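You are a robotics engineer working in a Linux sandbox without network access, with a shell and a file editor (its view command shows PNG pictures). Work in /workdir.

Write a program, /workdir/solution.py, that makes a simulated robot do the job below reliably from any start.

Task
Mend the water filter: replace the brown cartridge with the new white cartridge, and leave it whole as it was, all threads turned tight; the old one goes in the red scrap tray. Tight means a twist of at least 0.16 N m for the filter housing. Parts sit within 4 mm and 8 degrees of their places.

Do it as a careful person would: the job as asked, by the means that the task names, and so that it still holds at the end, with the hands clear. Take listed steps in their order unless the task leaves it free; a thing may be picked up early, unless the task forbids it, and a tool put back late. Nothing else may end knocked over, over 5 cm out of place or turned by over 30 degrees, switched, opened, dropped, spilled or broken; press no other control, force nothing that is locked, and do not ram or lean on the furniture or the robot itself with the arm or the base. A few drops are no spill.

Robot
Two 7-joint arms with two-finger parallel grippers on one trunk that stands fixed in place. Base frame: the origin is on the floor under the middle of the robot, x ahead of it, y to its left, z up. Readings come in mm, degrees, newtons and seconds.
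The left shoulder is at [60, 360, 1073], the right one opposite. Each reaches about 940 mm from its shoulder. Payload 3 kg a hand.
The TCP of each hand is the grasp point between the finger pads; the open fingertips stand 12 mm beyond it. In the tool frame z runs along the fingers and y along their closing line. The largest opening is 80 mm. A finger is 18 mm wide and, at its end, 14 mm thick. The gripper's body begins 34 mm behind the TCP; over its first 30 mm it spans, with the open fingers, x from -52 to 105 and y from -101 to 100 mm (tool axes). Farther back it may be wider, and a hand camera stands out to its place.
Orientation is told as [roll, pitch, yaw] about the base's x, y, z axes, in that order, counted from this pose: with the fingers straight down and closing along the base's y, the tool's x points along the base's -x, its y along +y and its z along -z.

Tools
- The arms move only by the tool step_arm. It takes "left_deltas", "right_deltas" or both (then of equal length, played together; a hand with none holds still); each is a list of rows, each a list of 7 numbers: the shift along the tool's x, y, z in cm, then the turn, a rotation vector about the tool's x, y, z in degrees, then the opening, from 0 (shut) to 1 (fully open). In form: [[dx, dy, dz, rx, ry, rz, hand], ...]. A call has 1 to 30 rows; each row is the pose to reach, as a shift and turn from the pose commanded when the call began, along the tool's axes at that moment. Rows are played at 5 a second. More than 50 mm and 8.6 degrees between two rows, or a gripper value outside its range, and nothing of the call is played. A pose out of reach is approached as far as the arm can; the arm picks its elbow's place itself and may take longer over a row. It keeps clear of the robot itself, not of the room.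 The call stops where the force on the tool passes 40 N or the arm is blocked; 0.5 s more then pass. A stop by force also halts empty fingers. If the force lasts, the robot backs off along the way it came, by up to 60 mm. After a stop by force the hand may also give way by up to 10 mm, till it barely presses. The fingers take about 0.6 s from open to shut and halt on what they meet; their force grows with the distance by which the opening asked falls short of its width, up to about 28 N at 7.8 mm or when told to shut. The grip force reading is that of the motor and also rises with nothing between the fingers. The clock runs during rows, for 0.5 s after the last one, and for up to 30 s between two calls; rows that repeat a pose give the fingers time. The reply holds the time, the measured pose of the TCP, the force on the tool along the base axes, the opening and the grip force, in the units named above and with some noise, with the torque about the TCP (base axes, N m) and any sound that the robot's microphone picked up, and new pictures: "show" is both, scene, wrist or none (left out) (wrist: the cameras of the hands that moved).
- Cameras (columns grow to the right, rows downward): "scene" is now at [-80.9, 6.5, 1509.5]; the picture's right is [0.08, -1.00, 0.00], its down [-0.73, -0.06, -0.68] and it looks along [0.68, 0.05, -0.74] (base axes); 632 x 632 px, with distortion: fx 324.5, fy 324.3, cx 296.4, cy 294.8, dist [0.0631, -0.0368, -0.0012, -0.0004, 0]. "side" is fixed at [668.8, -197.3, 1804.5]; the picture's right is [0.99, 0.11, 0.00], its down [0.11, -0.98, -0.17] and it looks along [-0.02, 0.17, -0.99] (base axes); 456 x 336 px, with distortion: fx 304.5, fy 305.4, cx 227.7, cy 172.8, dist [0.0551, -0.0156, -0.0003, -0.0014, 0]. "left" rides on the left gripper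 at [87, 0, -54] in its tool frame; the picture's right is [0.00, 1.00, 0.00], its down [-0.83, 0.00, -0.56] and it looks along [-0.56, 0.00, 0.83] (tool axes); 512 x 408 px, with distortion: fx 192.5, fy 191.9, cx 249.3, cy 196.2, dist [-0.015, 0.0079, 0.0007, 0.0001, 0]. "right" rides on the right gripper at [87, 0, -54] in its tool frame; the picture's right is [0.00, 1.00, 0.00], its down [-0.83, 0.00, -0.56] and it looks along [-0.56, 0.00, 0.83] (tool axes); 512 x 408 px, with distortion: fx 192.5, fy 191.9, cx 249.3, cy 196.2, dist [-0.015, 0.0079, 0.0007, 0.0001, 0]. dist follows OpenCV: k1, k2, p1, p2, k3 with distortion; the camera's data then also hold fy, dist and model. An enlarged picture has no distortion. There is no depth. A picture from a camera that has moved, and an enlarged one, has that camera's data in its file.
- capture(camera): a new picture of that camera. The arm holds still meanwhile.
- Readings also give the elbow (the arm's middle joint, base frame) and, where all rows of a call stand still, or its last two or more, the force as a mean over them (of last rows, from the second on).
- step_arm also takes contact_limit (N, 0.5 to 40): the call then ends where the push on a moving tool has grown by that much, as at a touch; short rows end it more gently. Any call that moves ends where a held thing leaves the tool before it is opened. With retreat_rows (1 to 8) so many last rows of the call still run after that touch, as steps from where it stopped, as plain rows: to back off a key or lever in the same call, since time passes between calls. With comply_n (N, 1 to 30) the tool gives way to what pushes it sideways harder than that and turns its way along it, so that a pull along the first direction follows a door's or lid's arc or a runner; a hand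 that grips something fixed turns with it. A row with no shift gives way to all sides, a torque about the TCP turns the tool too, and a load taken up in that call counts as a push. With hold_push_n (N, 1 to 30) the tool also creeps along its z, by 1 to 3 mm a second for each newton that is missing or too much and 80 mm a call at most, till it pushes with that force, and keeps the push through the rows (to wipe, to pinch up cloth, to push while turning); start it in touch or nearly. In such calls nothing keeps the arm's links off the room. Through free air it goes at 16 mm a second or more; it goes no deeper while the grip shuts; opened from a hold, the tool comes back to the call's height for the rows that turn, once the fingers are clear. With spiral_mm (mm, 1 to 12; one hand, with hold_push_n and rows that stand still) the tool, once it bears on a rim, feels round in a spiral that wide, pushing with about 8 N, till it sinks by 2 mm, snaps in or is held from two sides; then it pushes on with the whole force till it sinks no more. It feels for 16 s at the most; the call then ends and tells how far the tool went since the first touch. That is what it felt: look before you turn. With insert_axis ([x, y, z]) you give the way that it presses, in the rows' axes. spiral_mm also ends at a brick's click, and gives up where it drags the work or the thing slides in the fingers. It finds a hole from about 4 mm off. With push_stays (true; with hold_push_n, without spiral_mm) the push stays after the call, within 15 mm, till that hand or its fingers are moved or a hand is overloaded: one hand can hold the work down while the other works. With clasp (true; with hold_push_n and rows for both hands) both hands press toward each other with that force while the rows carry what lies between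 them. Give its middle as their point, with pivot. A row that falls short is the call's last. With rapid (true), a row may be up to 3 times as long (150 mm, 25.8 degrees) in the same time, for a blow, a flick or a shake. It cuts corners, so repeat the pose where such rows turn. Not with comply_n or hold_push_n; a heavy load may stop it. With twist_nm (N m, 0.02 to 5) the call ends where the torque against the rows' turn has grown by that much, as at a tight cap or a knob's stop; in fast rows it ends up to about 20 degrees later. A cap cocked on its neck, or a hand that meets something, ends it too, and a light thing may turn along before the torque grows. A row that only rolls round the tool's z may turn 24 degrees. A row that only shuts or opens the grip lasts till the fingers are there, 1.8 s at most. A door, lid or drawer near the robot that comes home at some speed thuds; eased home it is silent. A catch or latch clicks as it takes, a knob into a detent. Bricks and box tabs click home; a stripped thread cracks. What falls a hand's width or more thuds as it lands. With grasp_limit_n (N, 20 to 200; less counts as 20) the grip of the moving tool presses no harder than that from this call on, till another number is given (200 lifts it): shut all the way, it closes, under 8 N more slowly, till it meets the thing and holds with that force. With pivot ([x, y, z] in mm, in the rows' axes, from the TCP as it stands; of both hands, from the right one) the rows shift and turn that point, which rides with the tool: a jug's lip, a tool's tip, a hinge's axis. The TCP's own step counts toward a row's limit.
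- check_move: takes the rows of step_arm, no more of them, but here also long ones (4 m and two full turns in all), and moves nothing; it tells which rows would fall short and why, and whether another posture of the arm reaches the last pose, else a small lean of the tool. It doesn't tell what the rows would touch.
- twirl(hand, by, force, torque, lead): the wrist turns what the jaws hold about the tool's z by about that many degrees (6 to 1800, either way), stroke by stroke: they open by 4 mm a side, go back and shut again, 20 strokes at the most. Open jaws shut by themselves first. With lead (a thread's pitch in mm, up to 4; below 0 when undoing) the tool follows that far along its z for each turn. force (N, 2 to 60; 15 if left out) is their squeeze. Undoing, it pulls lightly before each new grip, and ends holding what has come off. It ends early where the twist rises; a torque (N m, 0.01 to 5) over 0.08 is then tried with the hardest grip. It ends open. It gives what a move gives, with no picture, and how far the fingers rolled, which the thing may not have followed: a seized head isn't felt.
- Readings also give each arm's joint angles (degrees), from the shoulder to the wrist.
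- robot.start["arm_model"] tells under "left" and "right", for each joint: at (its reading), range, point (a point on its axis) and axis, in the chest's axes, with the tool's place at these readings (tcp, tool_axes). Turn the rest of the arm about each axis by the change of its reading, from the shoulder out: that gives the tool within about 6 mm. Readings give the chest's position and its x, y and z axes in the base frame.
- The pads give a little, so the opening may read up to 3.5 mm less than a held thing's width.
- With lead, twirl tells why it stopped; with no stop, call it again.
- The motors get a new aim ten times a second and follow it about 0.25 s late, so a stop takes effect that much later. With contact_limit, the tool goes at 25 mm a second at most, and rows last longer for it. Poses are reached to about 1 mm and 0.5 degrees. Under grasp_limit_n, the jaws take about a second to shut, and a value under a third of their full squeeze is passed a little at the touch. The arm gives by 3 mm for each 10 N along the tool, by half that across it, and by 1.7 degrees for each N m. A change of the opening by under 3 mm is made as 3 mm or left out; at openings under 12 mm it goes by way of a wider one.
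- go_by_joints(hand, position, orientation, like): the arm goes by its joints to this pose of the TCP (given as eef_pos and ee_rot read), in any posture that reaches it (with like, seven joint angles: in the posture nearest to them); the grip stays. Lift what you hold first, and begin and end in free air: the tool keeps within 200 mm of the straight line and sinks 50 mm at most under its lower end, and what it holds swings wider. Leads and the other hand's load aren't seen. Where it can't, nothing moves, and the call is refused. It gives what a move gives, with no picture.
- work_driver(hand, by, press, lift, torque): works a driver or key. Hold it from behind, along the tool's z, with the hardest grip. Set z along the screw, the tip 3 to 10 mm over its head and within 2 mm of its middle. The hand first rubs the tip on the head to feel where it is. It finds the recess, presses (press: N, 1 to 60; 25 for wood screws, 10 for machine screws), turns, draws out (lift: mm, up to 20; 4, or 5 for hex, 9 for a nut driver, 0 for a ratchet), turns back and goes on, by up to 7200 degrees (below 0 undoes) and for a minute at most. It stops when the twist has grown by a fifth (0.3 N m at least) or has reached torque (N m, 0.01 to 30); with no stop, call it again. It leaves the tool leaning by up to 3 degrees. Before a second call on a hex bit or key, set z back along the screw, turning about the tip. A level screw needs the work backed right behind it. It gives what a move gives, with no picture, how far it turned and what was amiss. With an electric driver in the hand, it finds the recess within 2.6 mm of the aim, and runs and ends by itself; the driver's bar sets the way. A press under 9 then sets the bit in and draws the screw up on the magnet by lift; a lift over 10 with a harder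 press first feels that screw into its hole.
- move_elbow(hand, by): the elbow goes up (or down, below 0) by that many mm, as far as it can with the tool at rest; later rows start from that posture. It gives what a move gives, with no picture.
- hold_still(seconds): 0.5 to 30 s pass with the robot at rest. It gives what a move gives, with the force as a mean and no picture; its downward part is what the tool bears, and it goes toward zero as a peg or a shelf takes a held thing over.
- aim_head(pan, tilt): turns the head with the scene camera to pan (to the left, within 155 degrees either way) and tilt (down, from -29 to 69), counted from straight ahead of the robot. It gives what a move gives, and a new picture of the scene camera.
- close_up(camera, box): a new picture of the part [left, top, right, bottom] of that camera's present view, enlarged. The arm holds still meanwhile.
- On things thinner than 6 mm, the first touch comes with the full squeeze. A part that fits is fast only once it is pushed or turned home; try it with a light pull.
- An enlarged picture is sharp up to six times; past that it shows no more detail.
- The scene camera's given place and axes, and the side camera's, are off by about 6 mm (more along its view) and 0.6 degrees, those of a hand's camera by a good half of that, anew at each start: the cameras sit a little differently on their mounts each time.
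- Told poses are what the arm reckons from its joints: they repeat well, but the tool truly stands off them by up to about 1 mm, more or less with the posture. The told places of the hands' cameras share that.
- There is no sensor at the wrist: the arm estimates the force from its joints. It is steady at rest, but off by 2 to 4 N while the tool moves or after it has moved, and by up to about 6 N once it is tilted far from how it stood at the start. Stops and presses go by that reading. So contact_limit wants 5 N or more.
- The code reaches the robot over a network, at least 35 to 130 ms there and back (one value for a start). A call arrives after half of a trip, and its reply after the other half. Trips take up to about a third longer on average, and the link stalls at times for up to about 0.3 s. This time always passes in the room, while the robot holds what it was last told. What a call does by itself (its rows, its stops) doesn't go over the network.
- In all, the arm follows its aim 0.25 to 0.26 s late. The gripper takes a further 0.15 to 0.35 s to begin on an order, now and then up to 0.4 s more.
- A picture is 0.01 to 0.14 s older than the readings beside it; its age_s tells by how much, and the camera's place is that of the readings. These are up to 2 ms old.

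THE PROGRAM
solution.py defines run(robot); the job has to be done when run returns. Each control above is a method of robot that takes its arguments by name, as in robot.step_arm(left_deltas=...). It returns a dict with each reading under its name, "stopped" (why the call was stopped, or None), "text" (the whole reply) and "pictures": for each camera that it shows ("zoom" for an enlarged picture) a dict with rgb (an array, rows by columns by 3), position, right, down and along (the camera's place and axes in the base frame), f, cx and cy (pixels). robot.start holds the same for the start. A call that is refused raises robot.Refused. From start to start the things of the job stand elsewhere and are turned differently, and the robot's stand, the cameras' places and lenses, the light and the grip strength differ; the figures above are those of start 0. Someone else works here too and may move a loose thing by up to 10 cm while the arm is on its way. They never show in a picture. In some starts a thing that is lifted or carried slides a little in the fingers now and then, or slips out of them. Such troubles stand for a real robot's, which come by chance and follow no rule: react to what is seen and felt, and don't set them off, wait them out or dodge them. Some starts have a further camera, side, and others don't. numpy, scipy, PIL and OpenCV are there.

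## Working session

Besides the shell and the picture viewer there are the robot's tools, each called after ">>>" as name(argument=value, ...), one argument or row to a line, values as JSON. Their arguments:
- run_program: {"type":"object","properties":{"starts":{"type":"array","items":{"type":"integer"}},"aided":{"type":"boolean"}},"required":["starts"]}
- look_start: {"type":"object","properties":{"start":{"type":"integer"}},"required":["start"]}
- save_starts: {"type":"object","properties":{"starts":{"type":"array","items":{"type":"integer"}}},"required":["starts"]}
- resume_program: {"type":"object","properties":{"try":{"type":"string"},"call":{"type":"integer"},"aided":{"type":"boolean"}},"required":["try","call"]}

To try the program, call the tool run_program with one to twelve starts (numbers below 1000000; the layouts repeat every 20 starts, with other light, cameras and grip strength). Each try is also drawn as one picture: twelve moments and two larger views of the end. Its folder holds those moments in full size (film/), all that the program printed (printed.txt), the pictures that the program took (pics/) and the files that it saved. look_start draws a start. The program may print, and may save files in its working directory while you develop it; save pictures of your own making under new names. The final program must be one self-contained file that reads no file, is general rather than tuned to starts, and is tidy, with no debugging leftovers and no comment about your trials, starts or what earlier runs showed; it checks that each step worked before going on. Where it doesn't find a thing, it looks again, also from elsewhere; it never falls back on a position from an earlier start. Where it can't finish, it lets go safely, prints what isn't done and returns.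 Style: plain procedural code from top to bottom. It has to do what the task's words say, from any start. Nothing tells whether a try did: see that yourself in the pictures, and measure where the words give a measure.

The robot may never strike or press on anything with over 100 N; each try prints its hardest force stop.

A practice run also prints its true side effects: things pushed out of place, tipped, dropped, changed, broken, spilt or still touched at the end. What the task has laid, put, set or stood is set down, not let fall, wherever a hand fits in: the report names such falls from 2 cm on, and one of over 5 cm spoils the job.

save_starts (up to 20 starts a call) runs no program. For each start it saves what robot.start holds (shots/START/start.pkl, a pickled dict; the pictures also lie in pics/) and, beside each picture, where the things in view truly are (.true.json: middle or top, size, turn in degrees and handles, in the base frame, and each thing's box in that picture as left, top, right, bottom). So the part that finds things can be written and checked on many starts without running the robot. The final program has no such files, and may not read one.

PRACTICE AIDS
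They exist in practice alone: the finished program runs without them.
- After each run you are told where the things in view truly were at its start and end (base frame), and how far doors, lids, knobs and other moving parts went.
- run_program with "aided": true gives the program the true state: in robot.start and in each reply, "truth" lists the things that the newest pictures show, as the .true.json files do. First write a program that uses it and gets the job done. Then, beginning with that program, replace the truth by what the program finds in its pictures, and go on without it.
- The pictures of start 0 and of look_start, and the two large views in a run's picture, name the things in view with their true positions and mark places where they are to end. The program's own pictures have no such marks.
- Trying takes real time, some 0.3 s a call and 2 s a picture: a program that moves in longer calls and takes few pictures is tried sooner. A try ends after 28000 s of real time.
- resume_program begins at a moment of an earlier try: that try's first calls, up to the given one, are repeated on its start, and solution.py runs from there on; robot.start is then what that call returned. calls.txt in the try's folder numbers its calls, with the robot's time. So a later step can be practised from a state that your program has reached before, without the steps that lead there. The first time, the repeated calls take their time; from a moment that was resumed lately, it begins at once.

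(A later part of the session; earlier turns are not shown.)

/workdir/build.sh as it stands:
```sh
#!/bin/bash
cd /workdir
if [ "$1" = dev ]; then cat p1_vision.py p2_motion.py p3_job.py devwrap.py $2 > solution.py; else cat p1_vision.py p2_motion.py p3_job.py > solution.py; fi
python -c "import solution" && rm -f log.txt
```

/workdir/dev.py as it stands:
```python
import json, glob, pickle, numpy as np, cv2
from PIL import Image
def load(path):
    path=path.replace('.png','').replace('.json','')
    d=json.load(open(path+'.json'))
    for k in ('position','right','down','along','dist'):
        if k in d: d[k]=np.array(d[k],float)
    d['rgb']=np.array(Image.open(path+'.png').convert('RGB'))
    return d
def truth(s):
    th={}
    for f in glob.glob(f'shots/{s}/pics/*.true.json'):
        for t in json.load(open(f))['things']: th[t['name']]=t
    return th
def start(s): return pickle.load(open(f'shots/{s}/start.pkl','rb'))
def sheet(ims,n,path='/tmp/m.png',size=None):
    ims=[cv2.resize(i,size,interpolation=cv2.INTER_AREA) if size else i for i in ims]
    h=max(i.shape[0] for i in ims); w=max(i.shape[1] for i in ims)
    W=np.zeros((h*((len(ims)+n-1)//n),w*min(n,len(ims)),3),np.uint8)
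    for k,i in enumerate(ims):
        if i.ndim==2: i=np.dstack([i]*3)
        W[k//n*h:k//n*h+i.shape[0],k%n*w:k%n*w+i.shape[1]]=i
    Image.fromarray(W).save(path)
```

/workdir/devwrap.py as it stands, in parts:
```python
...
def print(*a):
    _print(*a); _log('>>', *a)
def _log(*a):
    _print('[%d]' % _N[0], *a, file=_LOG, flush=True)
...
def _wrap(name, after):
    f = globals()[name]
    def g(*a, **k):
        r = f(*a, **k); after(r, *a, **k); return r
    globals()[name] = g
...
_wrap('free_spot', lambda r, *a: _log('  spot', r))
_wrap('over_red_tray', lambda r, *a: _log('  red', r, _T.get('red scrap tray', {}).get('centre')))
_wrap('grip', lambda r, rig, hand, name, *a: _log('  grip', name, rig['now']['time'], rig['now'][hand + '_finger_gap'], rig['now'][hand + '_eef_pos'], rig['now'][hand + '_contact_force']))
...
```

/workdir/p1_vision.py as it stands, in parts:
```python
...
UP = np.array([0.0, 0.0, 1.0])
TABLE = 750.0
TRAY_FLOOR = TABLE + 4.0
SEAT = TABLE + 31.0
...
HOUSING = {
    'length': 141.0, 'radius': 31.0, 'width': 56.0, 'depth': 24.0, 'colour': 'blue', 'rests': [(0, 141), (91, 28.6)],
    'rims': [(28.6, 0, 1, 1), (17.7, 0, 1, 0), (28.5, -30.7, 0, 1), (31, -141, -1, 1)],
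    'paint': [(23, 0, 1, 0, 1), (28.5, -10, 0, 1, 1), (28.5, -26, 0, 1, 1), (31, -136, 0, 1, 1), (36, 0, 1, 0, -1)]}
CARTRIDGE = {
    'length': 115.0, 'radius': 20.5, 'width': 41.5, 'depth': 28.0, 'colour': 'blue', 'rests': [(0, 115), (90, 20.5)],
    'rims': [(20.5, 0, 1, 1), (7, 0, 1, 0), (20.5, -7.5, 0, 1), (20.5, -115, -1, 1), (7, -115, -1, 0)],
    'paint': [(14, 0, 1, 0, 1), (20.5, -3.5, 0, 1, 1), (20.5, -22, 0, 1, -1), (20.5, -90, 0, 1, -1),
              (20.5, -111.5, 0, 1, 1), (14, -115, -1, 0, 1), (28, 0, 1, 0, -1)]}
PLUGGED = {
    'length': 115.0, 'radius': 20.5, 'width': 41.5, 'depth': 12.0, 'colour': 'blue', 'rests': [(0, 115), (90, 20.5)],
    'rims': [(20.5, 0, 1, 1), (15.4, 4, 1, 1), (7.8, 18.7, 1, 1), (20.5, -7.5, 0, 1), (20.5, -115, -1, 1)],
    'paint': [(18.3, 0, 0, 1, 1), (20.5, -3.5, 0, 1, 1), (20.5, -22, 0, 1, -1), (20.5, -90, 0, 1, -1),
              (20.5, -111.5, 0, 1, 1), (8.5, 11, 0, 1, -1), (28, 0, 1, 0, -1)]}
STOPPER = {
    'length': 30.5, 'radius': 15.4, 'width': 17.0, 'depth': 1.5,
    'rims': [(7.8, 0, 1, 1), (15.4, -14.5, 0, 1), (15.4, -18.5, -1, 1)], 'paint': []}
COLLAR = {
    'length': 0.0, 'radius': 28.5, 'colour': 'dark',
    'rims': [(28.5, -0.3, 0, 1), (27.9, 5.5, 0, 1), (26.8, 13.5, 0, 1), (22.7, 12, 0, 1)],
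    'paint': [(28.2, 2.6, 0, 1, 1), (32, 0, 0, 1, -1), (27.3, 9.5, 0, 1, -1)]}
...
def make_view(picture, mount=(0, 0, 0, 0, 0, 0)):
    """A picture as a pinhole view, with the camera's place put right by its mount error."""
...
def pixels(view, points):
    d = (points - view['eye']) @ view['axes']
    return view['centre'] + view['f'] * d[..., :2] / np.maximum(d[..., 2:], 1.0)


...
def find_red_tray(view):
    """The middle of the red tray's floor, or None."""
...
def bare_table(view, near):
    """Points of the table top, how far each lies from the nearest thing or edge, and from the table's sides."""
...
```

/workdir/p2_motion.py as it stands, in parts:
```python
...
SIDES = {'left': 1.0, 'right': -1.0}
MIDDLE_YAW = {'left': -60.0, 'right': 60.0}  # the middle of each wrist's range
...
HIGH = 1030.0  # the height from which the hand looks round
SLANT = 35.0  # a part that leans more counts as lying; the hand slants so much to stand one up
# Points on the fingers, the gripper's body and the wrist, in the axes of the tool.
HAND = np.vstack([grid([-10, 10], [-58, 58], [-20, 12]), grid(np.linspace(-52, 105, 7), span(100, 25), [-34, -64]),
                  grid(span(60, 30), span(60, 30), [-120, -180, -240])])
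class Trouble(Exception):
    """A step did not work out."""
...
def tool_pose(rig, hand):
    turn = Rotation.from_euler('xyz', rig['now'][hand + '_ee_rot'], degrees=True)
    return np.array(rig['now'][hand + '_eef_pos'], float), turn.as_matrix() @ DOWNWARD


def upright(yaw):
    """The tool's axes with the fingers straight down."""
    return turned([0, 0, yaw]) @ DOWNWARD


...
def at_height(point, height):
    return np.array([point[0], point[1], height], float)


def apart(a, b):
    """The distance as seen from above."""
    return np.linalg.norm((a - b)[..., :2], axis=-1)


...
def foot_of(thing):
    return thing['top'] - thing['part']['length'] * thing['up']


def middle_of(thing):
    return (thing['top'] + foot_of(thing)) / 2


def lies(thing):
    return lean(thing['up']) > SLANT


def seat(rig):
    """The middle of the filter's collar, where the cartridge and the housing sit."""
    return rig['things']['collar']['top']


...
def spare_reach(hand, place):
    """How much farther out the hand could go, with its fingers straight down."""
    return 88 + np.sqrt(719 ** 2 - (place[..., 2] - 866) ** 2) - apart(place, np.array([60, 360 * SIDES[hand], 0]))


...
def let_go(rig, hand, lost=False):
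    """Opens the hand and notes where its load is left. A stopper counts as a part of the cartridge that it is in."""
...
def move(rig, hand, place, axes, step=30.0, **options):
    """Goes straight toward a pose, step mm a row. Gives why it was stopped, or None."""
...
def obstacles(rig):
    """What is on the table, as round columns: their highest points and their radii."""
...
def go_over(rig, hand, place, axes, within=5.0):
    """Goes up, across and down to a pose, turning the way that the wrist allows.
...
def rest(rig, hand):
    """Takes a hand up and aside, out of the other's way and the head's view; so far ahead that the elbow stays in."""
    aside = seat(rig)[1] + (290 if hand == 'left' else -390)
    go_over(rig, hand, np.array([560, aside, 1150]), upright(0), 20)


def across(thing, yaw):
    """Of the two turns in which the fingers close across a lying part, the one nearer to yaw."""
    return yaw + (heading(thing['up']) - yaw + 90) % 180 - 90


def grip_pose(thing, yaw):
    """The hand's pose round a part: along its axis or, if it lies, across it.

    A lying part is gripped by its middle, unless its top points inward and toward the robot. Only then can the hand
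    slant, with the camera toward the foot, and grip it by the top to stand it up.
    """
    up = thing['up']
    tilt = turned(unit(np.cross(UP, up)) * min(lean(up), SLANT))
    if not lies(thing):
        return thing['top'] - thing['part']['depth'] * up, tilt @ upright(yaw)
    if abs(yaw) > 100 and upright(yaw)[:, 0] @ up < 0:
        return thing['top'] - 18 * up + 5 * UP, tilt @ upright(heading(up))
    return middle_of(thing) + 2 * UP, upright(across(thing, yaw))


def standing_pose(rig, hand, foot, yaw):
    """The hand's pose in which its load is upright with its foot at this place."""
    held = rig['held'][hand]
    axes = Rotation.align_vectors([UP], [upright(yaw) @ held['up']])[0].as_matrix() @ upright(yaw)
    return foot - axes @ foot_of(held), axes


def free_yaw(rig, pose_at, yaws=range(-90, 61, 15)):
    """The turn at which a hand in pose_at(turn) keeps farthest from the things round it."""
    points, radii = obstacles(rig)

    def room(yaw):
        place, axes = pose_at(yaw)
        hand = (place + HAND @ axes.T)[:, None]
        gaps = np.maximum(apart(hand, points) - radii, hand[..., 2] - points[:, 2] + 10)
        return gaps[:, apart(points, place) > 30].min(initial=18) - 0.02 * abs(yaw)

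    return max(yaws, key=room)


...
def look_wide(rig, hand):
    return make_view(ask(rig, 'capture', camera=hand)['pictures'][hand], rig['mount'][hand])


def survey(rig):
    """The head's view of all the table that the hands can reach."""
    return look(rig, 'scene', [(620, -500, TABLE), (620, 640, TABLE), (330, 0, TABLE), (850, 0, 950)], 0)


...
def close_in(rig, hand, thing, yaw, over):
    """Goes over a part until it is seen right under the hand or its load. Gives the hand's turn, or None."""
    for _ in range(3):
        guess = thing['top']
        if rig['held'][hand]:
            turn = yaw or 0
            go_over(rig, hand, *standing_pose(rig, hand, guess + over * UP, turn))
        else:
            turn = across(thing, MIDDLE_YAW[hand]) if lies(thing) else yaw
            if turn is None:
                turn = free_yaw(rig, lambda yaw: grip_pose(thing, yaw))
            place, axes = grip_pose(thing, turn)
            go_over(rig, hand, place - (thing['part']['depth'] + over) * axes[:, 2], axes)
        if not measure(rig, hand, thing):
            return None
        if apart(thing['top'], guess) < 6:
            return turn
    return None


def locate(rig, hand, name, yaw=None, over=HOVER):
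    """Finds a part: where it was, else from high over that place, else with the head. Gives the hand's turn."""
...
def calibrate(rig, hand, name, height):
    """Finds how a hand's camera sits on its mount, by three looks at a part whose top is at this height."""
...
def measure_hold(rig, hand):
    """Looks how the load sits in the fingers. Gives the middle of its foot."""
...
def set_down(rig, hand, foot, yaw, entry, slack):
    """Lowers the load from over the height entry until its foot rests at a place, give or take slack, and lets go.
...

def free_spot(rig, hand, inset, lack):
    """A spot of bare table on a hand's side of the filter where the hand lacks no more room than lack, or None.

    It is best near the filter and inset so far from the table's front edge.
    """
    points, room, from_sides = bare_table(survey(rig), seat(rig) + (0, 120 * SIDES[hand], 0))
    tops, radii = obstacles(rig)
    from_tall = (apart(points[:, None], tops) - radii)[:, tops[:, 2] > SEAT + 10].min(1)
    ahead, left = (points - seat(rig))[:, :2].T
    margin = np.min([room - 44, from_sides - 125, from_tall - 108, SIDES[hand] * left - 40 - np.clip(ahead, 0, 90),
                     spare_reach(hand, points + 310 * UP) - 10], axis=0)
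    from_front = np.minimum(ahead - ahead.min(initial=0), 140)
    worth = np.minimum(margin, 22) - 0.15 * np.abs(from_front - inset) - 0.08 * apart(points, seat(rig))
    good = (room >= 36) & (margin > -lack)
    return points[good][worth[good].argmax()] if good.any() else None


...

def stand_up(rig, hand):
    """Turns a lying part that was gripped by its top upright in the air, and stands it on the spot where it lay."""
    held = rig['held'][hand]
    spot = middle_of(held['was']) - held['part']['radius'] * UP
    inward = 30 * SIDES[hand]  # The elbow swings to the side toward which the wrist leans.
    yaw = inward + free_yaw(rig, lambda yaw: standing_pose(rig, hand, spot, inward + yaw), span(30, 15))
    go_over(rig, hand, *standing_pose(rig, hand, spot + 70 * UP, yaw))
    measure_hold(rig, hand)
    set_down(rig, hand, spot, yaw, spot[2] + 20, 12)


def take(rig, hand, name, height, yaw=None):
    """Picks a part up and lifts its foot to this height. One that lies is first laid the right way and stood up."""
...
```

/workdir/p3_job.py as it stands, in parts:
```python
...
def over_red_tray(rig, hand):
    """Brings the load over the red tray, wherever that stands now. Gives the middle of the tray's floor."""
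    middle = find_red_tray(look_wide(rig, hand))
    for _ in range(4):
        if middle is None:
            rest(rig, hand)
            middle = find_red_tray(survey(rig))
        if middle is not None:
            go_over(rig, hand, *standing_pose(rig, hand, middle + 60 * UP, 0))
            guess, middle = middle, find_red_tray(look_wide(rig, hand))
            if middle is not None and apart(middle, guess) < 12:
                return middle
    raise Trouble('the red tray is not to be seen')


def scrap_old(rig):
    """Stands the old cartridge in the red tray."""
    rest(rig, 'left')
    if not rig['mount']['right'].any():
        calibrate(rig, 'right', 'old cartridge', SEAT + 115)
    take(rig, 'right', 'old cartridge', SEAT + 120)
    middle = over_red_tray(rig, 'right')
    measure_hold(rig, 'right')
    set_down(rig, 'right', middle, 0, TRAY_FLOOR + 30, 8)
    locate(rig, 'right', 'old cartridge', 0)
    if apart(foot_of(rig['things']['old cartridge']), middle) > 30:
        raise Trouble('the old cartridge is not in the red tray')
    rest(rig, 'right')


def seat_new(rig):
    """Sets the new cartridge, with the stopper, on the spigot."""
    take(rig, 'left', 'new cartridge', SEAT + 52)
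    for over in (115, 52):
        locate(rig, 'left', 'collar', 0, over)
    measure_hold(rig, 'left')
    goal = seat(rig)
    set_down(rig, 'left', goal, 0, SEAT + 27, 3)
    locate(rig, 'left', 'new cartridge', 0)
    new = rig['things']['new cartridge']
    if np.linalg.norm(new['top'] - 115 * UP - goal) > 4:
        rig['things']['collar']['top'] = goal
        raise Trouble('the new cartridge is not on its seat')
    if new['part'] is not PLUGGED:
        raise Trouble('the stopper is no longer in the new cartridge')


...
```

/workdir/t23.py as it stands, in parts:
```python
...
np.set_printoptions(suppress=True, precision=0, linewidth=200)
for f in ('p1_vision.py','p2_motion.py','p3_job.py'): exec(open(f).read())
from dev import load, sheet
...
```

```bash
cd /workdir && cp p2_motion.py p2_v3d.py && cp p3_job.py p3_v3d.py && python - <<'EOF'
import re
s = open('p2_motion.py').read()
def rep(a, b):
    global s
    assert s.count(a) == 1, (s.count(a), a)
    s = s.replace(a, b)

rep("""SLANT = 35.0  # a part that leans more counts as lying; the hand slants so much to stand one up
""", """SLANT = 35.0  # a part that leans more counts as lying; the hand slants so much to stand one up
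HEAD_ON = {'left': -165.0, 'right': 165.0}  # the heading of a lying part's top at which each hand can stand it up
""")
rep('''    """The hand's pose round a part: along its axis or, if it lies, across it.

    A lying part is gripped by its middle, unless its top points inward and toward the robot. Only then can the hand
    slant, with the camera toward the foot, and grip it by the top to stand it up.
    """
''', '''    """The hand's pose round a part: along its axis or, if it lies, across it.

    A lying part is gripped by its middle or, with the hand turned right round, slanting by its top.
    """
''')
rep("    if abs(yaw) > 100 and upright(yaw)[:, 0] @ up < 0:\n", "    if abs(yaw) > 120:\n")
rep('''def free_yaw(rig, pose_at, yaws=range(-90, 61, 15)):
    """The turn at which a hand in pose_at(turn) keeps farthest from the things round it."""
    points, radii = obstacles(rig)

    def room(yaw):
        place, axes = pose_at(yaw)
        hand = (place + HAND @ axes.T)[:, None]
        gaps = np.maximum(apart(hand, points) - radii, hand[..., 2] - points[:, 2] + 10)
        return gaps[:, apart(points, place) > 30].min(initial=18) - 0.02 * abs(yaw)

    return max(yaws, key=room)
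''', '''def hand_room(rig, place, axes):
    """How far a hand in this pose keeps from the things round it."""
    points, radii = obstacles(rig)
    hand = (place + HAND @ axes.T)[:, None]
    gaps = np.maximum(apart(hand, points) - radii, hand[..., 2] - points[:, 2] + 10)
    return gaps[:, apart(points, place) > 30].min(initial=18)


def free_yaw(rig, pose_at, yaws=range(-90, 61, 15)):
    """The turn at which a hand in pose_at(turn) has most room."""
    return max(yaws, key=lambda yaw: hand_room(rig, *pose_at(yaw)) - 0.02 * abs(yaw))


def grip_yaw(rig, hand, thing):
    """The hand's turn for a grip on a part. One that lies head on, with room round it, is gripped by its top."""
    if not lies(thing):
        return free_yaw(rig, lambda yaw: grip_pose(thing, yaw))
    yaw = across(thing, HEAD_ON[hand])
    if abs(yaw - HEAD_ON[hand]) < 30 and thing['up'][0] < 0 and hand_room(rig, *grip_pose(thing, yaw)) > 0:
        return yaw
    return across(thing, -15 * SIDES[hand])
''')
rep('''            turn = across(thing, MIDDLE_YAW[hand]) if lies(thing) else yaw
            if turn is None:
                turn = free_yaw(rig, lambda yaw: grip_pose(thing, yaw))
''', '''            turn = grip_yaw(rig, hand, thing) if yaw is None or lies(thing) else yaw
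''')
a, b = s.index('def free_spot'), s.index('def stand_up')
s = s[:a] + '''def free_spot(rig, hand, lack, lying):
    """A spot of bare table on a hand's side of the filter where the hand lacks no more room than lack, or None.

    It is best near the filter and away from the table's front edge. For a lying part, the hand's room counts at its top.
    """
    points, room, from_sides = bare_table(survey(rig), seat(rig) + (0, 120 * SIDES[hand], 0))
    tops, radii = obstacles(rig)
    grips = points - (50 * lying, 0, 0)
    from_tall = (apart(grips[:, None], tops) - radii)[:, tops[:, 2] > SEAT + 10].min(1)
    ahead, left = (points - seat(rig))[:, :2].T
    margin = np.min([room - 44, from_sides - 125, from_tall - 108, SIDES[hand] * left - 40 - np.clip(ahead, 0, 90),
                     spare_reach(hand, points + 310 * UP) - 10], axis=0)
    from_front = np.minimum(ahead - ahead.min(initial=0), 140)
    worth = np.minimum(margin, 22) + 0.15 * from_front - 0.08 * apart(points, seat(rig))
    good = (room >= 36) & (margin > -lack)
    return points[good][worth[good].argmax()] if good.any() else None


def find_room(rig, hand, lying=False):
    """A free spot for the load, looked for with the hand still over the filter or else out of the head's view."""
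    spot = free_spot(rig, hand, 8, lying) if apart(tool_pose(rig, hand)[0], seat(rig)) < 30 else None
    if spot is None:
        rest(rig, hand)
        spot = free_spot(rig, hand, 35, lying)
    if spot is None:
        raise Trouble('there is no free room on the table')
    return spot


def park(rig, hand):
    """Stands the load on a free spot of the table. Gives the hand's turn."""
    spot = find_room(rig, hand)
    yaw = free_yaw(rig, lambda yaw: standing_pose(rig, hand, spot, yaw))
    go_over(rig, hand, *standing_pose(rig, hand, spot + 60 * UP, yaw))
    measure_hold(rig, hand)
    set_down(rig, hand, spot, yaw, TABLE + 10, 3)
    return yaw


def lay_down(rig, hand):
    """Lays a part that was gripped lying head on, on a free spot of the table."""
    held = rig['held'][hand]
    place = find_room(rig, hand, lying=True) + held['part']['radius'] * UP
    axes = upright(HEAD_ON[hand] + (180 if held['up'][0] > 0 else 0))
    go_over(rig, hand, place + 24 * UP, axes)
    move(rig, hand, place - 14 * UP, axes, step=3, contact_limit=7)
    let_go(rig, hand)


''' + s[b:]
open('p2_motion.py', 'w').write(s)
EOF
cat > t24.py <<'EOF'
import sys, pickle, numpy as np, glob, re
np.set_printoptions(suppress=True, precision=0, linewidth=200)
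for f in ('p1_vision.py','p2_motion.py','p3_job.py'): exec(open(f).read())
from dev import load, sheet
def picmap(run):
    calls=[int(l.split()[0]) for l in open(run+'/calls.txt') if l.split()[-1] in ('close_up','capture','aim_head')]
    files=[f for f in sorted(glob.glob(run+'/pics/*.png'),key=lambda f:int(f.split('/')[-1].split('_')[0])) if '/000_' not in f]
    return dict(zip(calls,files))
ims=[]
runs=sorted(glob.glob('runs/020_*'))+['runs/016_start34','runs/016_start37']+[r for r in glob.glob('runs/019_start1[2-5]')]+glob.glob('runs/023_start1[67]')
for run in runs:
    m=[re.match(r'\[(\d+)\]\s+spot \[',l) for l in open(run+'/log.txt')]; m=[x for x in m if x]
    if not m: continue
    n=int(m[0][1]); pk=sorted(glob.glob(run+'/rig_*.pkl'))
    pk=[p for p in pk if int(p[-7:-4])>n]
    rig,_=pickle.load(open(pk[0],'rb'))
    for t in rig['things'].values():
        t['part']=[p for p in (HOUSING,CARTRIDGE,PLUGGED,STOPPER,COLLAR) if all(p.get(k)==t['part'].get(k) for k in ('length','depth'))][0]
    rig['things'].pop('housing',None)
    v=make_view(load(picmap(run)[n]),rig['mount']['scene']); survey=lambda rig: v
    pts,room,fs=bare_table(v,seat(rig)+(0,120,0))[:3]
    p=free_spot(rig,'left',8,False)
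    if p is None: p=free_spot(rig,'left',35,False)
    rig['things'].pop('new cartridge')
    s=free_spot(rig,'left',35,True)
    up=-upright(HEAD_ON['left'])[:,0]
    th={'part':HOUSING,'top':s+30*UP+70*up,'up':up}; rig['things']['housing']=th
    y=grip_yaw(rig,'left',th)
    ra=lambda q:(room-apart(pts,q)).max()
    print(run[-7:],'seat',seat(rig)[:2],'park',p[:2],'lay',s[:2],'side',round(fs[apart(pts,s).argmin()]),'yaw %.0f hand %.0f'%(y,hand_room(rig,*grip_pose(th,-165))),'room top/foot %.0f %.0f'%(ra(th['top']),ra(foot_of(th))))
    im=v['rgb'].copy(); cv2.circle(im,tuple(int(a) for a in pixels(v,p)),6,(255,0,255),-1)
    cv2.line(im,*[tuple(int(a) for a in pixels(v,at_height(q,TABLE))) for q in (th['top'],foot_of(th))],(255,255,0),5)
    x0=int(pixels(v,seat(rig))[0]); ims.append(cv2.resize(im[:, :min(im.shape[1],x0+120)],(380,240)))
sheet(ims,4)
EOF
python t24.py
```

```text
start40 seat [617.  24.] park [806. 184.] lay [806. 184.] side 126 yaw -165 hand 18 room top/foot 31 72
start41 seat [732.  15.] park [618. 108.] lay [618. 108.] side 386 yaw -165 hand 18 room top/foot -20 2
start42 seat [713. -49.] park [574.  28.] lay [586.  24.] side 458 yaw -165 hand 3 room top/foot -8 25
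start43 seat [729.  52.] park [622. 152.] lay [622. 152.] side 390 yaw -165 hand 18 room top/foot -19 18
start44 seat [526.  -7.] park [746. 168.] lay [746. 168.] side 150 yaw -165 hand 18 room top/foot 48 61
start45 seat [674.  86.] park [766. 460.] lay [766. 460.] side 138 yaw -165 hand 18 room top/foot 25 68
start46 seat [558.  56.] park [762. 208.] lay [762. 208.] side 378 yaw -165 hand 18 room top/foot 41 30
start47 seat [612. 143.] park [818. 292.] lay [818. 292.] side 350 yaw -165 hand 18 room top/foot 19 39
start48 seat [623.  45.] park [798. 188.] lay [798. 188.] side 194 yaw -165 hand 12 room top/foot 25 53
start49 seat [633.  64.] park [810. 236.] lay [810. 236.] side 134 yaw -165 hand 18 room top/foot 10 94
start50 seat [429. -16.] park [674. 160.] lay [674. 160.] side 150 yaw -165 hand 18 room top/foot 27 25
start51 seat [713.  10.] park [738. 356.] lay [738. 356.] side 138 yaw -165 hand 18 room top/foot 34 21
start34 seat [714.  54.] park [794. 188.] lay [710. 188.] side 414 yaw -165 hand 10 room top/foot 50 34
start37 seat [728.  47.] park [634. 160.] lay [634. 160.] side 230 yaw -165 hand 18 room top/foot -12 2
start14 seat [713.  53.] park [790. 180.] lay [690. 180.] side 406 yaw -165 hand 9 room top/foot 48 36
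start13 seat [633.  93.] park [594. 456.] lay [594. 456.] side 142 yaw -165 hand 18 room top/foot 0 55
start15 seat [537.  84.] park [794. 264.] lay [794. 264.] side 150 yaw -165 hand 18 room top/foot 10 35
start12 seat [563.  57.] park [786. 212.] lay [786. 212.] side 390 yaw -165 hand 18 room top/foot 23 35
start16 seat [625.  58.] park [782. 212.] lay [782. 212.] side 178 yaw -165 hand 16 room top/foot 59 68
start17 seat [730.  48.] park [626. 164.] lay [626. 164.] side 386 yaw -165 hand 18 room top/foot -12 4
```

```bash
cd /workdir && python - <<'EOF'
s = open('p3_job.py').read()
def rep(a, b):
    global s
    assert s.count(a) == 1, (s.count(a), a)
    s = s.replace(a, b)
rep('''    """Brings the load over the red tray, wherever that stands now. Gives the middle of the tray's floor."""
''', '''    """Brings the load over the red tray, wherever that stands now, and notes the middle of the tray's floor."""
''')
rep('''            go_over(rig, hand, *standing_pose(rig, hand, middle + 60 * UP, 0))
            guess, middle = middle, find_red_tray(look_wide(rig, hand))
            if middle is not None and apart(middle, guess) < 12:
                return middle
''', '''            rig['red tray'] = middle
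            go_over(rig, hand, *standing_pose(rig, hand, middle + 60 * UP, 0))
            middle = find_red_tray(look_wide(rig, hand))
            if middle is not None and apart(middle, rig['red tray']) < 12:
                rig['red tray'] = middle
                return
''')
a, b = s.index('def scrap_old'), s.index('def seat_new')
s = s[:a] + '''def is_scrapped(rig):
    """Looks if the old cartridge is in the red tray."""
    if rig['held']['right'] or 'red tray' not in rig:
        return False
    locate(rig, 'right', 'old cartridge', 0)
    middle = middle_of(rig['things']['old cartridge'])
    return apart(middle, rig['red tray']) < 35


def scrap_old(rig):
    """Stands the old cartridge in the red tray."""
    rest(rig, 'left')
    if not rig['mount']['right'].any():
        calibrate(rig, 'right', 'old cartridge', SEAT + 115)
    if not is_scrapped(rig):
        take(rig, 'right', 'old cartridge', SEAT + 120)
        over_red_tray(rig, 'right')
        measure_hold(rig, 'right')
        set_down(rig, 'right', rig['red tray'], 0, TRAY_FLOOR + 30, 8)
        if not is_scrapped(rig):
            raise Trouble('the old cartridge is not in the red tray')
    rest(rig, 'right')


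''' + s[b:]
s = s.replace('''    middle = middle_of(rig['things']['old cartridge'])
    return apart(middle, rig['red tray']) < 35
''', '''    return apart(middle_of(rig['things']['old cartridge']), rig['red tray']) < 35
''')
open('p3_job.py', 'w').write(s)
d = open('devwrap.py').read()
d = d.replace("_wrap('over_red_tray', lambda r, *a: _log('  red', r,", "_wrap('over_red_tray', lambda r, rig, *a: _log('  red', rig['red tray'],")
open('devwrap.py', 'w').write(d)
EOF
awk 'length > 120 {print FILENAME": "FNR}' p1_vision.py p2_motion.py p3_job.py; ./build.sh dev fault3.py
```

```text
p2_motion.py: 468
```

```bash
cd /workdir && sed -i "s/    It is best near the filter and away from the table's front edge. For a lying part, the hand's room counts at its top./    It is best near the filter and away from the table's front edge. A lying part needs the hand's room at its top./" p2_motion.py && awk 'length > 120 {print FILENAME": "FNR}' p2_motion.py; ./build.sh dev fault3.py
```

```text
(no output)
```

>>> run_program(
  starts=[0,1,4,5,6,8,10,11,13,15,16,17],
  aided=true,
)

```text
start 0: the program ran to its end; ended at 399 s after 273 calls; force stops 0; side effects: none; picture: runs/044_start0/film.png
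truly, at the start (base frame, mm): water filter base middle [635.0, -18.0, 815.0], turned -76.0 degrees; white cartridge middle [686.0, 276.0, 811.0], turned -65.0 degrees; cartridge stopper middle [616.0, 23.0, 899.0], turned -76.0 degrees; filter housing middle [616.0, 23.0, 852.0], turned -76.0 degrees; brown cartridge middle [616.0, 23.0, 838.0], turned -76.0 degrees; filter scrap top [674.0, -308.0, 754.0], turned -71.0 degrees; teal tray middle [686.0, 276.0, 756.0], turned -65.0 degrees; red scrap tray middle [674.0, -308.0, 767.0], turned -71.0 degrees
truly, at the end (base frame, mm): water filter base middle [635.0, -17.0, 815.0], turned -76.0 degrees; white cartridge middle [617.0, 24.0, 838.0], turned -64.0 degrees; cartridge stopper middle [617.0, 24.0, 899.0], turned -58.0 degrees; filter housing middle [616.0, 24.0, 861.0], turned 12.0 degrees; brown cartridge middle [673.0, -311.0, 811.0], turned -46.0 degrees; filter scrap top [675.0, -308.0, 754.0], turned -71.0 degrees; red scrap tray middle [675.0, -308.0, 767.0], turned -71.0 degrees; teal tray middle [686.0, 276.0, 756.0], turned -65.0 degrees
Could not put the housing back: INJECTED topple.
Could not put the housing back: the left hand met something.
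The filter is mended.

start 1: the program ran to its end; ended at 378 s after 245 calls; force stops 0; side effects: none; picture: runs/044_start1/film.png
truly, at the start (base frame, mm): water filter base middle [734.0, -31.0, 815.0], turned -98.0 degrees; white cartridge middle [754.0, 229.0, 811.0], turned -80.0 degrees; cartridge stopper middle [732.0, 15.0, 899.0], turned -98.0 degrees; filter housing middle [732.0, 15.0, 852.0], turned -98.0 degrees; brown cartridge middle [732.0, 15.0, 838.0], turned -98.0 degrees; filter scrap top [724.0, -345.0, 754.0], turned -106.0 degrees; red scrap tray middle [724.0, -345.0, 767.0], turned -106.0 degrees; water filter leaflet middle [949.0, -281.0, 883.0], turned -91.0 degrees; teal tray middle [754.0, 229.0, 756.0], turned -80.0 degrees
truly, at the end (base frame, mm): water filter base middle [734.0, -30.0, 815.0], turned -98.0 degrees; white cartridge middle [732.0, 14.0, 838.0], turned -64.0 degrees; cartridge stopper middle [732.0, 15.0, 899.0], turned -127.0 degrees; filter housing middle [732.0, 15.0, 861.0], turned -21.0 degrees; brown cartridge middle [724.0, -345.0, 811.0], turned -128.0 degrees; filter scrap top [724.0, -345.0, 754.0], turned -106.0 degrees; red scrap tray middle [724.0, -345.0, 767.0], turned -106.0 degrees; teal tray middle [754.0, 230.0, 756.0], turned -80.0 degrees
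Could not put the housing back: INJECTED topple.
Could not take the hands clear: the left hand met something.
The filter is mended.

start 4: the program ran to its end; ended at 321 s after 233 calls; force stops 3, the hardest at 43 N; side effects: none; picture: runs/044_start4/film.png
truly, at the start (base frame, mm): water filter base middle [545.0, -48.0, 815.0], turned -76.0 degrees; white cartridge middle [578.0, 259.0, 811.0], turned -63.0 degrees; cartridge stopper middle [526.0, -7.0, 899.0], turned -76.0 degrees; filter housing middle [526.0, -7.0, 852.0], turned -76.0 degrees; brown cartridge middle [526.0, -7.0, 838.0], turned -76.0 degrees; filter scrap top [561.0, -287.0, 754.0], turned -82.0 degrees; red scrap tray middle [561.0, -287.0, 767.0], turned -82.0 degrees; water filter leaflet middle [812.0, -187.0, 883.0], turned -86.0 degrees; teal tray middle [578.0, 259.0, 756.0], turned -63.0 degrees
truly, at the end (base frame, mm): water filter base middle [545.0, -48.0, 815.0], turned -76.0 degrees; white cartridge middle [526.0, -7.0, 838.0], turned -62.0 degrees; cartridge stopper middle [526.0, -7.0, 900.0], turned -58.0 degrees; filter housing middle [568.0, 94.0, 779.0], turned 64.0 degrees; brown cartridge middle [559.0, -288.0, 811.0], turned -61.0 degrees; filter scrap top [561.0, -287.0, 754.0], turned -82.0 degrees; teal tray middle [578.0, 259.0, 756.0], turned -63.0 degrees; red scrap tray middle [561.0, -287.0, 767.0], turned -82.0 degrees
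Could not put the housing back: INJECTED topple.
Could not put the housing back: the left hand met something.
Could not put the housing back: the left hand met something.
Could not put the housing back: the left hand met something.
Could not put the housing back: the left hand met something.
Could not put the housing back: the left hand met something.
Not done: put the housing back; screw the housing tight.

start 5: the program ran to its end; ended at 345 s after 229 calls; force stops 0; side effects: none; picture: runs/044_start5/film.png
truly, at the start (base frame, mm): water filter base middle [669.0, 41.0, 815.0], turned -107.0 degrees; white cartridge middle [683.0, 320.0, 811.0], turned -104.0 degrees; cartridge stopper middle [674.0, 86.0, 899.0], turned -107.0 degrees; filter housing middle [674.0, 86.0, 852.0], turned -107.0 degrees; brown cartridge middle [674.0, 86.0, 838.0], turned -107.0 degrees; filter scrap top [680.0, -213.0, 754.0], turned -99.0 degrees; teal tray middle [683.0, 320.0, 756.0], turned -104.0 degrees; red scrap tray middle [680.0, -213.0, 767.0], turned -99.0 degrees
truly, at the end (base frame, mm): water filter base middle [669.0, 41.0, 815.0], turned -107.0 degrees; white cartridge middle [674.0, 86.0, 838.0], turned -104.0 degrees; cartridge stopper middle [674.0, 86.0, 899.0], turned -123.0 degrees; filter housing middle [1051.0, 567.0, 780.0], turned 68.0 degrees; brown cartridge middle [678.0, -212.0, 811.0], turned -121.0 degrees; filter scrap top [680.0, -213.0, 754.0], turned -99.0 degrees; red scrap tray middle [680.0, -213.0, 767.0], turned -99.0 degrees; teal tray middle [683.0, 320.0, 756.0], turned -104.0 degrees
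Could not take the housing off: the housing slipped out.
Could not put the housing back: INJECTED topple.
Could not put the housing back: the left hand does not reach.
Could not put the housing back: the left hand does not reach.
Could not put the housing back: the left hand does not reach.
Could not put the housing back: the left hand does not reach.
Could not put the housing back: the left hand does not reach.
Not done: put the housing back; screw the housing tight.

start 6: the program ran to its end; ended at 421 s after 284 calls; force stops 0; side effects: none; picture: runs/044_start6/film.png
truly, at the start (base frame, mm): water filter base middle [578.0, 17.0, 815.0], turned -73.0 degrees; white cartridge middle [613.0, 339.0, 811.0], turned -105.0 degrees; cartridge stopper middle [557.0, 57.0, 899.0], turned -73.0 degrees; filter housing middle [557.0, 57.0, 852.0], turned -73.0 degrees; brown cartridge middle [557.0, 57.0, 838.0], turned -73.0 degrees; filter scrap top [607.0, -232.0, 754.0], turned -77.0 degrees; red scrap tray middle [607.0, -232.0, 767.0], turned -77.0 degrees; water filter leaflet middle [822.0, -159.0, 883.0], turned -87.0 degrees
truly, at the end (base frame, mm): water filter base middle [578.0, 20.0, 815.0], turned -71.0 degrees; white cartridge middle [556.0, 59.0, 838.0], turned -105.0 degrees; cartridge stopper middle [556.0, 59.0, 899.0], turned -56.0 degrees; filter housing middle [770.0, 215.0, 780.0], turned -80.0 degrees; brown cartridge middle [606.0, -232.0, 811.0], turned -58.0 degrees; filter scrap top [607.0, -232.0, 754.0], turned -77.0 degrees; teal tray middle [614.0, 339.0, 756.0], turned -105.0 degrees; red scrap tray middle [607.0, -232.0, 767.0], turned -77.0 degrees; water filter leaflet middle [822.0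, -159.0, 883.0], turned -87.0 degrees
Could not put the housing back: INJECTED topple.
Could not put the housing back: the grip missed the housing.
Could not put the housing back: the housing slipped out.
Could not put the housing back: the grip missed the housing.
Could not put the housing back: the grip missed the housing.
Could not put the housing back: the grip missed the housing.
Could not put the housing back: the grip missed the housing.
Not done: put the housing back; screw the housing tight.

start 8: the program ran to its end; ended at 359 s after 253 calls; force stops 0; side effects: none; picture: runs/044_start8/film.png
truly, at the start (base frame, mm): water filter base middle [609.0, 3.0, 815.0], turned -119.0 degrees; white cartridge middle [650.0, 301.0, 811.0], turned -104.0 degrees; cartridge stopper middle [623.0, 46.0, 899.0], turned -119.0 degrees; filter housing middle [623.0, 46.0, 852.0], turned -119.0 degrees; brown cartridge middle [623.0, 46.0, 838.0], turned -119.0 degrees; filter scrap top [591.0, -228.0, 754.0], turned -85.0 degrees; red scrap tray middle [591.0, -228.0, 767.0], turned -85.0 degrees; water filter leaflet middle [904.0, -143.0, 883.0], turned -85.0 degrees; teal tray middle [650.0, 301.0, 756.0], turned -104.0 degrees
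truly, at the end (base frame, mm): water filter base middle [609.0, 3.0, 815.0], turned -119.0 degrees; white cartridge middle [623.0, 47.0, 838.0], turned -103.0 degrees; cartridge stopper middle [623.0, 47.0, 899.0], turned -112.0 degrees; filter housing middle [623.0, 46.0, 861.0], turned 174.0 degrees; brown cartridge middle [588.0, -229.0, 811.0], turned -119.0 degrees; filter scrap top [591.0, -228.0, 754.0], turned -85.0 degrees; teal tray middle [650.0, 301.0, 756.0], turned -104.0 degrees; red scrap tray middle [591.0, -228.0, 767.0], turned -85.0 degrees
Could not set the new cartridge on the filter: the new cartridge slipped out.
Could not put the housing back: INJECTED topple.
The filter is mended.

start 10: the program ran to its end; ended at 354 s after 240 calls; force stops 0; side effects: none; picture: runs/044_start10/film.png
truly, at the start (base frame, mm): water filter base middle [450.0, -56.0, 815.0], turned -73.0 degrees; white cartridge middle [507.0, 262.0, 811.0], turned -98.0 degrees; cartridge stopper middle [428.0, -16.0, 899.0], turned -73.0 degrees; filter housing middle [428.0, -16.0, 852.0], turned -73.0 degrees; brown cartridge middle [428.0, -16.0, 838.0], turned -73.0 degrees; filter scrap top [462.0, -304.0, 754.0], turned -90.0 degrees; water filter leaflet middle [701.0, -232.0, 883.0], turned -88.0 degrees; red scrap tray middle [462.0, -304.0, 767.0], turned -90.0 degrees; teal tray middle [507.0, 262.0, 756.0], turned -98.0 degrees
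truly, at the end (base frame, mm): water filter base middle [450.0, -55.0, 815.0], turned -73.0 degrees; white cartridge middle [429.0, -15.0, 838.0], turned -98.0 degrees; cartridge stopper middle [429.0, -15.0, 899.0], turned -57.0 degrees; filter housing middle [428.0, -15.0, 861.0], turned -146.0 degrees; brown cartridge middle [462.0, -303.0, 811.0], turned -43.0 degrees; filter scrap top [463.0, -303.0, 754.0], turned -90.0 degrees; water filter leaflet middle [701.0, -232.0, 883.0], turned -88.0 degrees; teal tray middle [507.0, 262.0, 756.0], turned -98.0 degrees; red scrap tray middle [463.0, -303.0, 767.0], turned -90.0 degrees
Could not put the housing back: INJECTED topple.
The filter is mended.

start 11: the program ran to its end; ended at 350 s after 240 calls; force stops 0; side effects: none; picture: runs/044_start11/film.png
truly, at the start (base frame, mm): water filter base middle [704.0, -34.0, 815.0], turned -113.0 degrees; white cartridge middle [713.0, 206.0, 811.0], turned -90.0 degrees; cartridge stopper middle [714.0, 10.0, 899.0], turned -113.0 degrees; filter housing middle [714.0, 10.0, 852.0], turned -113.0 degrees; brown cartridge middle [714.0, 10.0, 838.0], turned -113.0 degrees; filter scrap top [702.0, -302.0, 754.0], turned -79.0 degrees; red scrap tray middle [702.0, -302.0, 767.0], turned -79.0 degrees; teal tray middle [713.0, 206.0, 756.0], turned -90.0 degrees
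truly, at the end (base frame, mm): water filter base middle [704.0, -34.0, 815.0], turned -113.0 degrees; white cartridge middle [714.0, 10.0, 838.0], turned -90.0 degrees; cartridge stopper middle [714.0, 10.0, 899.0], turned -128.0 degrees; filter housing middle [714.0, 10.0, 861.0], turned -18.0 degrees; brown cartridge middle [700.0, -304.0, 811.0], turned -114.0 degrees; filter scrap top [702.0, -302.0, 754.0], turned -79.0 degrees; red scrap tray middle [702.0, -302.0, 767.0], turned -79.0 degrees; teal tray middle [713.0, 206.0, 756.0], turned -90.0 degrees
Could not put the housing back: INJECTED topple.
The filter is mended.

start 13: the program ran to its end; ended at 371 s after 253 calls; force stops 0; side effects: none; picture: runs/044_start13/film.png
truly, at the start (base frame, mm): water filter base middle [641.0, 48.0, 815.0], turned -90.0 degrees; white cartridge middle [722.0, 331.0, 811.0], turned -69.0 degrees; cartridge stopper middle [632.0, 93.0, 899.0], turned -90.0 degrees; filter housing middle [632.0, 93.0, 852.0], turned -90.0 degrees; brown cartridge middle [632.0, 93.0, 838.0], turned -90.0 degrees; filter scrap top [652.0, -182.0, 754.0], turned -91.0 degrees; red scrap tray middle [652.0, -182.0, 767.0], turned -91.0 degrees; teal tray middle [722.0, 331.0, 756.0], turned -69.0 degrees
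truly, at the end (base frame, mm): water filter base middle [640.0, 49.0, 815.0], turned -89.0 degrees; white cartridge middle [631.0, 94.0, 838.0], turned -86.0 degrees; cartridge stopper middle [631.0, 94.0, 899.0], turned -61.0 degrees; filter housing middle [631.0, 94.0, 861.0], turned 32.0 degrees; brown cartridge middle [650.0, -184.0, 811.0], turned -60.0 degrees; filter scrap top [652.0, -182.0, 754.0], turned -91.0 degrees; red scrap tray middle [652.0, -182.0, 767.0], turned -91.0 degrees; teal tray middle [722.0, 331.0, 756.0], turned -69.0 degrees
Could not put the housing back: INJECTED topple.
Could not put the housing back: the left hand met something.
The filter is mended.

start 15: the program ran to its end; ended at 332 s after 217 calls; force stops 0; side effects: none; picture: runs/044_start15/film.png
truly, at the start (base frame, mm): water filter base middle [568.0, 51.0, 815.0], turned -58.0 degrees; white cartridge middle [615.0, 300.0, 811.0], turned -108.0 degrees; cartridge stopper middle [537.0, 85.0, 899.0], turned -58.0 degrees; filter housing middle [537.0, 85.0, 852.0], turned -58.0 degrees; brown cartridge middle [537.0, 85.0, 838.0], turned -58.0 degrees; filter scrap top [617.0, -221.0, 754.0], turned -70.0 degrees; water filter leaflet middle [821.0, -179.0, 883.0], turned -88.0 degrees; red scrap tray middle [617.0, -221.0, 767.0], turned -70.0 degrees; teal tray middle [615.0, 300.0, 756.0], turned -108.0 degrees
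truly, at the end (base frame, mm): water filter base middle [568.0, 52.0, 815.0], turned -58.0 degrees; white cartridge middle [537.0, 85.0, 838.0], turned -108.0 degrees; cartridge stopper middle [537.0, 85.0, 899.0], turned -58.0 degrees; filter housing middle [800.0, 382.0, 780.0], turned -63.0 degrees; brown cartridge middle [614.0, -223.0, 811.0], turned -58.0 degrees; filter scrap top [618.0, -221.0, 754.0], turned -70.0 degrees; red scrap tray middle [618.0, -221.0, 767.0], turned -70.0 degrees; teal tray middle [614.0, 299.0, 756.0], turned -108.0 degrees; water filter leaflet middle [821.0, -179.0, 883.0], turned -88.0 degrees
Could not put the housing back: INJECTED topple.
Could not put the housing back: the housing slipped out.
Could not put the housing back: the left hand does not reach.
Could not put the housing back: the left hand does not reach.
Could not put the housing back: the left hand does not reach.
Could not put the housing back: the left hand does not reach.
Could not put the housing back: the left hand does not reach.
Not done: put the housing back; screw the housing tight.

start 16: the program ran to its end; ended at 397 s after 269 calls; force stops 0; side effects: none; picture: runs/044_start16/film.png
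truly, at the start (base frame, mm): water filter base middle [605.0, 17.0, 815.0], turned -127.0 degrees; white cartridge middle [637.0, 328.0, 811.0], turned -78.0 degrees; cartridge stopper middle [625.0, 57.0, 899.0], turned -127.0 degrees; filter housing middle [625.0, 57.0, 852.0], turned -127.0 degrees; brown cartridge middle [625.0, 57.0, 838.0], turned -127.0 degrees; filter scrap top [626.0, -230.0, 754.0], turned -73.0 degrees; red scrap tray middle [626.0, -230.0, 767.0], turned -73.0 degrees; water filter leaflet middle [905.0, -144.0, 883.0], turned -93.0 degrees; teal tray middle [637.0, 328.0, 756.0], turned -78.0 degrees
truly, at the end (base frame, mm): water filter base middle [605.0, 17.0, 815.0], turned -127.0 degrees; white cartridge middle [625.0, 57.0, 838.0], turned -79.0 degrees; cartridge stopper middle [625.0, 58.0, 899.0], turned -124.0 degrees; filter housing middle [625.0, 58.0, 861.0], turned 19.0 degrees; brown cartridge middle [623.0, -228.0, 811.0], turned -127.0 degrees; filter scrap top [626.0, -229.0, 754.0], turned -73.0 degrees; teal tray middle [637.0, 328.0, 756.0], turned -78.0 degrees; red scrap tray middle [626.0, -229.0, 767.0], turned -73.0 degrees
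Could not set the new cartridge on the filter: the new cartridge slipped out.
Could not put the housing back: INJECTED topple.
The filter is mended.

start 17: the program ran to its end; ended at 327 s after 241 calls; force stops 0; side effects: none; picture: runs/044_start17/film.png
truly, at the start (base frame, mm): water filter base middle [724.0, 2.0, 815.0], turned -107.0 degrees; white cartridge middle [720.0, 287.0, 811.0], turned -127.0 degrees; cartridge stopper middle [729.0, 47.0, 899.0], turned -107.0 degrees; filter housing middle [729.0, 47.0, 852.0], turned -107.0 degrees; brown cartridge middle [729.0, 47.0, 838.0], turned -107.0 degrees; filter scrap top [690.0, -279.0, 754.0], turned -107.0 degrees; teal tray middle [720.0, 287.0, 756.0], turned -127.0 degrees; red scrap tray middle [690.0, -279.0, 767.0], turned -107.0 degrees
truly, at the end (base frame, mm): water filter base middle [724.0, 2.0, 815.0], turned -107.0 degrees; white cartridge middle [729.0, 48.0, 838.0], turned -97.0 degrees; cartridge stopper middle [729.0, 48.0, 899.0], turned -122.0 degrees; filter housing middle [776.0, 145.0, 783.0], turned 88.0 degrees; brown cartridge middle [689.0, -278.0, 811.0], turned -122.0 degrees; filter scrap top [691.0, -279.0, 754.0], turned -107.0 degrees; red scrap tray middle [691.0, -279.0, 767.0], turned -107.0 degrees; teal tray middle [720.0, 287.0, 756.0], turned -127.0 degrees
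Could not put the housing back: INJECTED topple.
Could not put the housing back: the grip missed the housing.
Could not put the housing back: the left hand met something.
Could not put the housing back: the left hand met something.
Could not put the housing back: the left hand met something.
Could not put the housing back: the left hand met something.
Not done: put the housing back; screw the housing tight.
```

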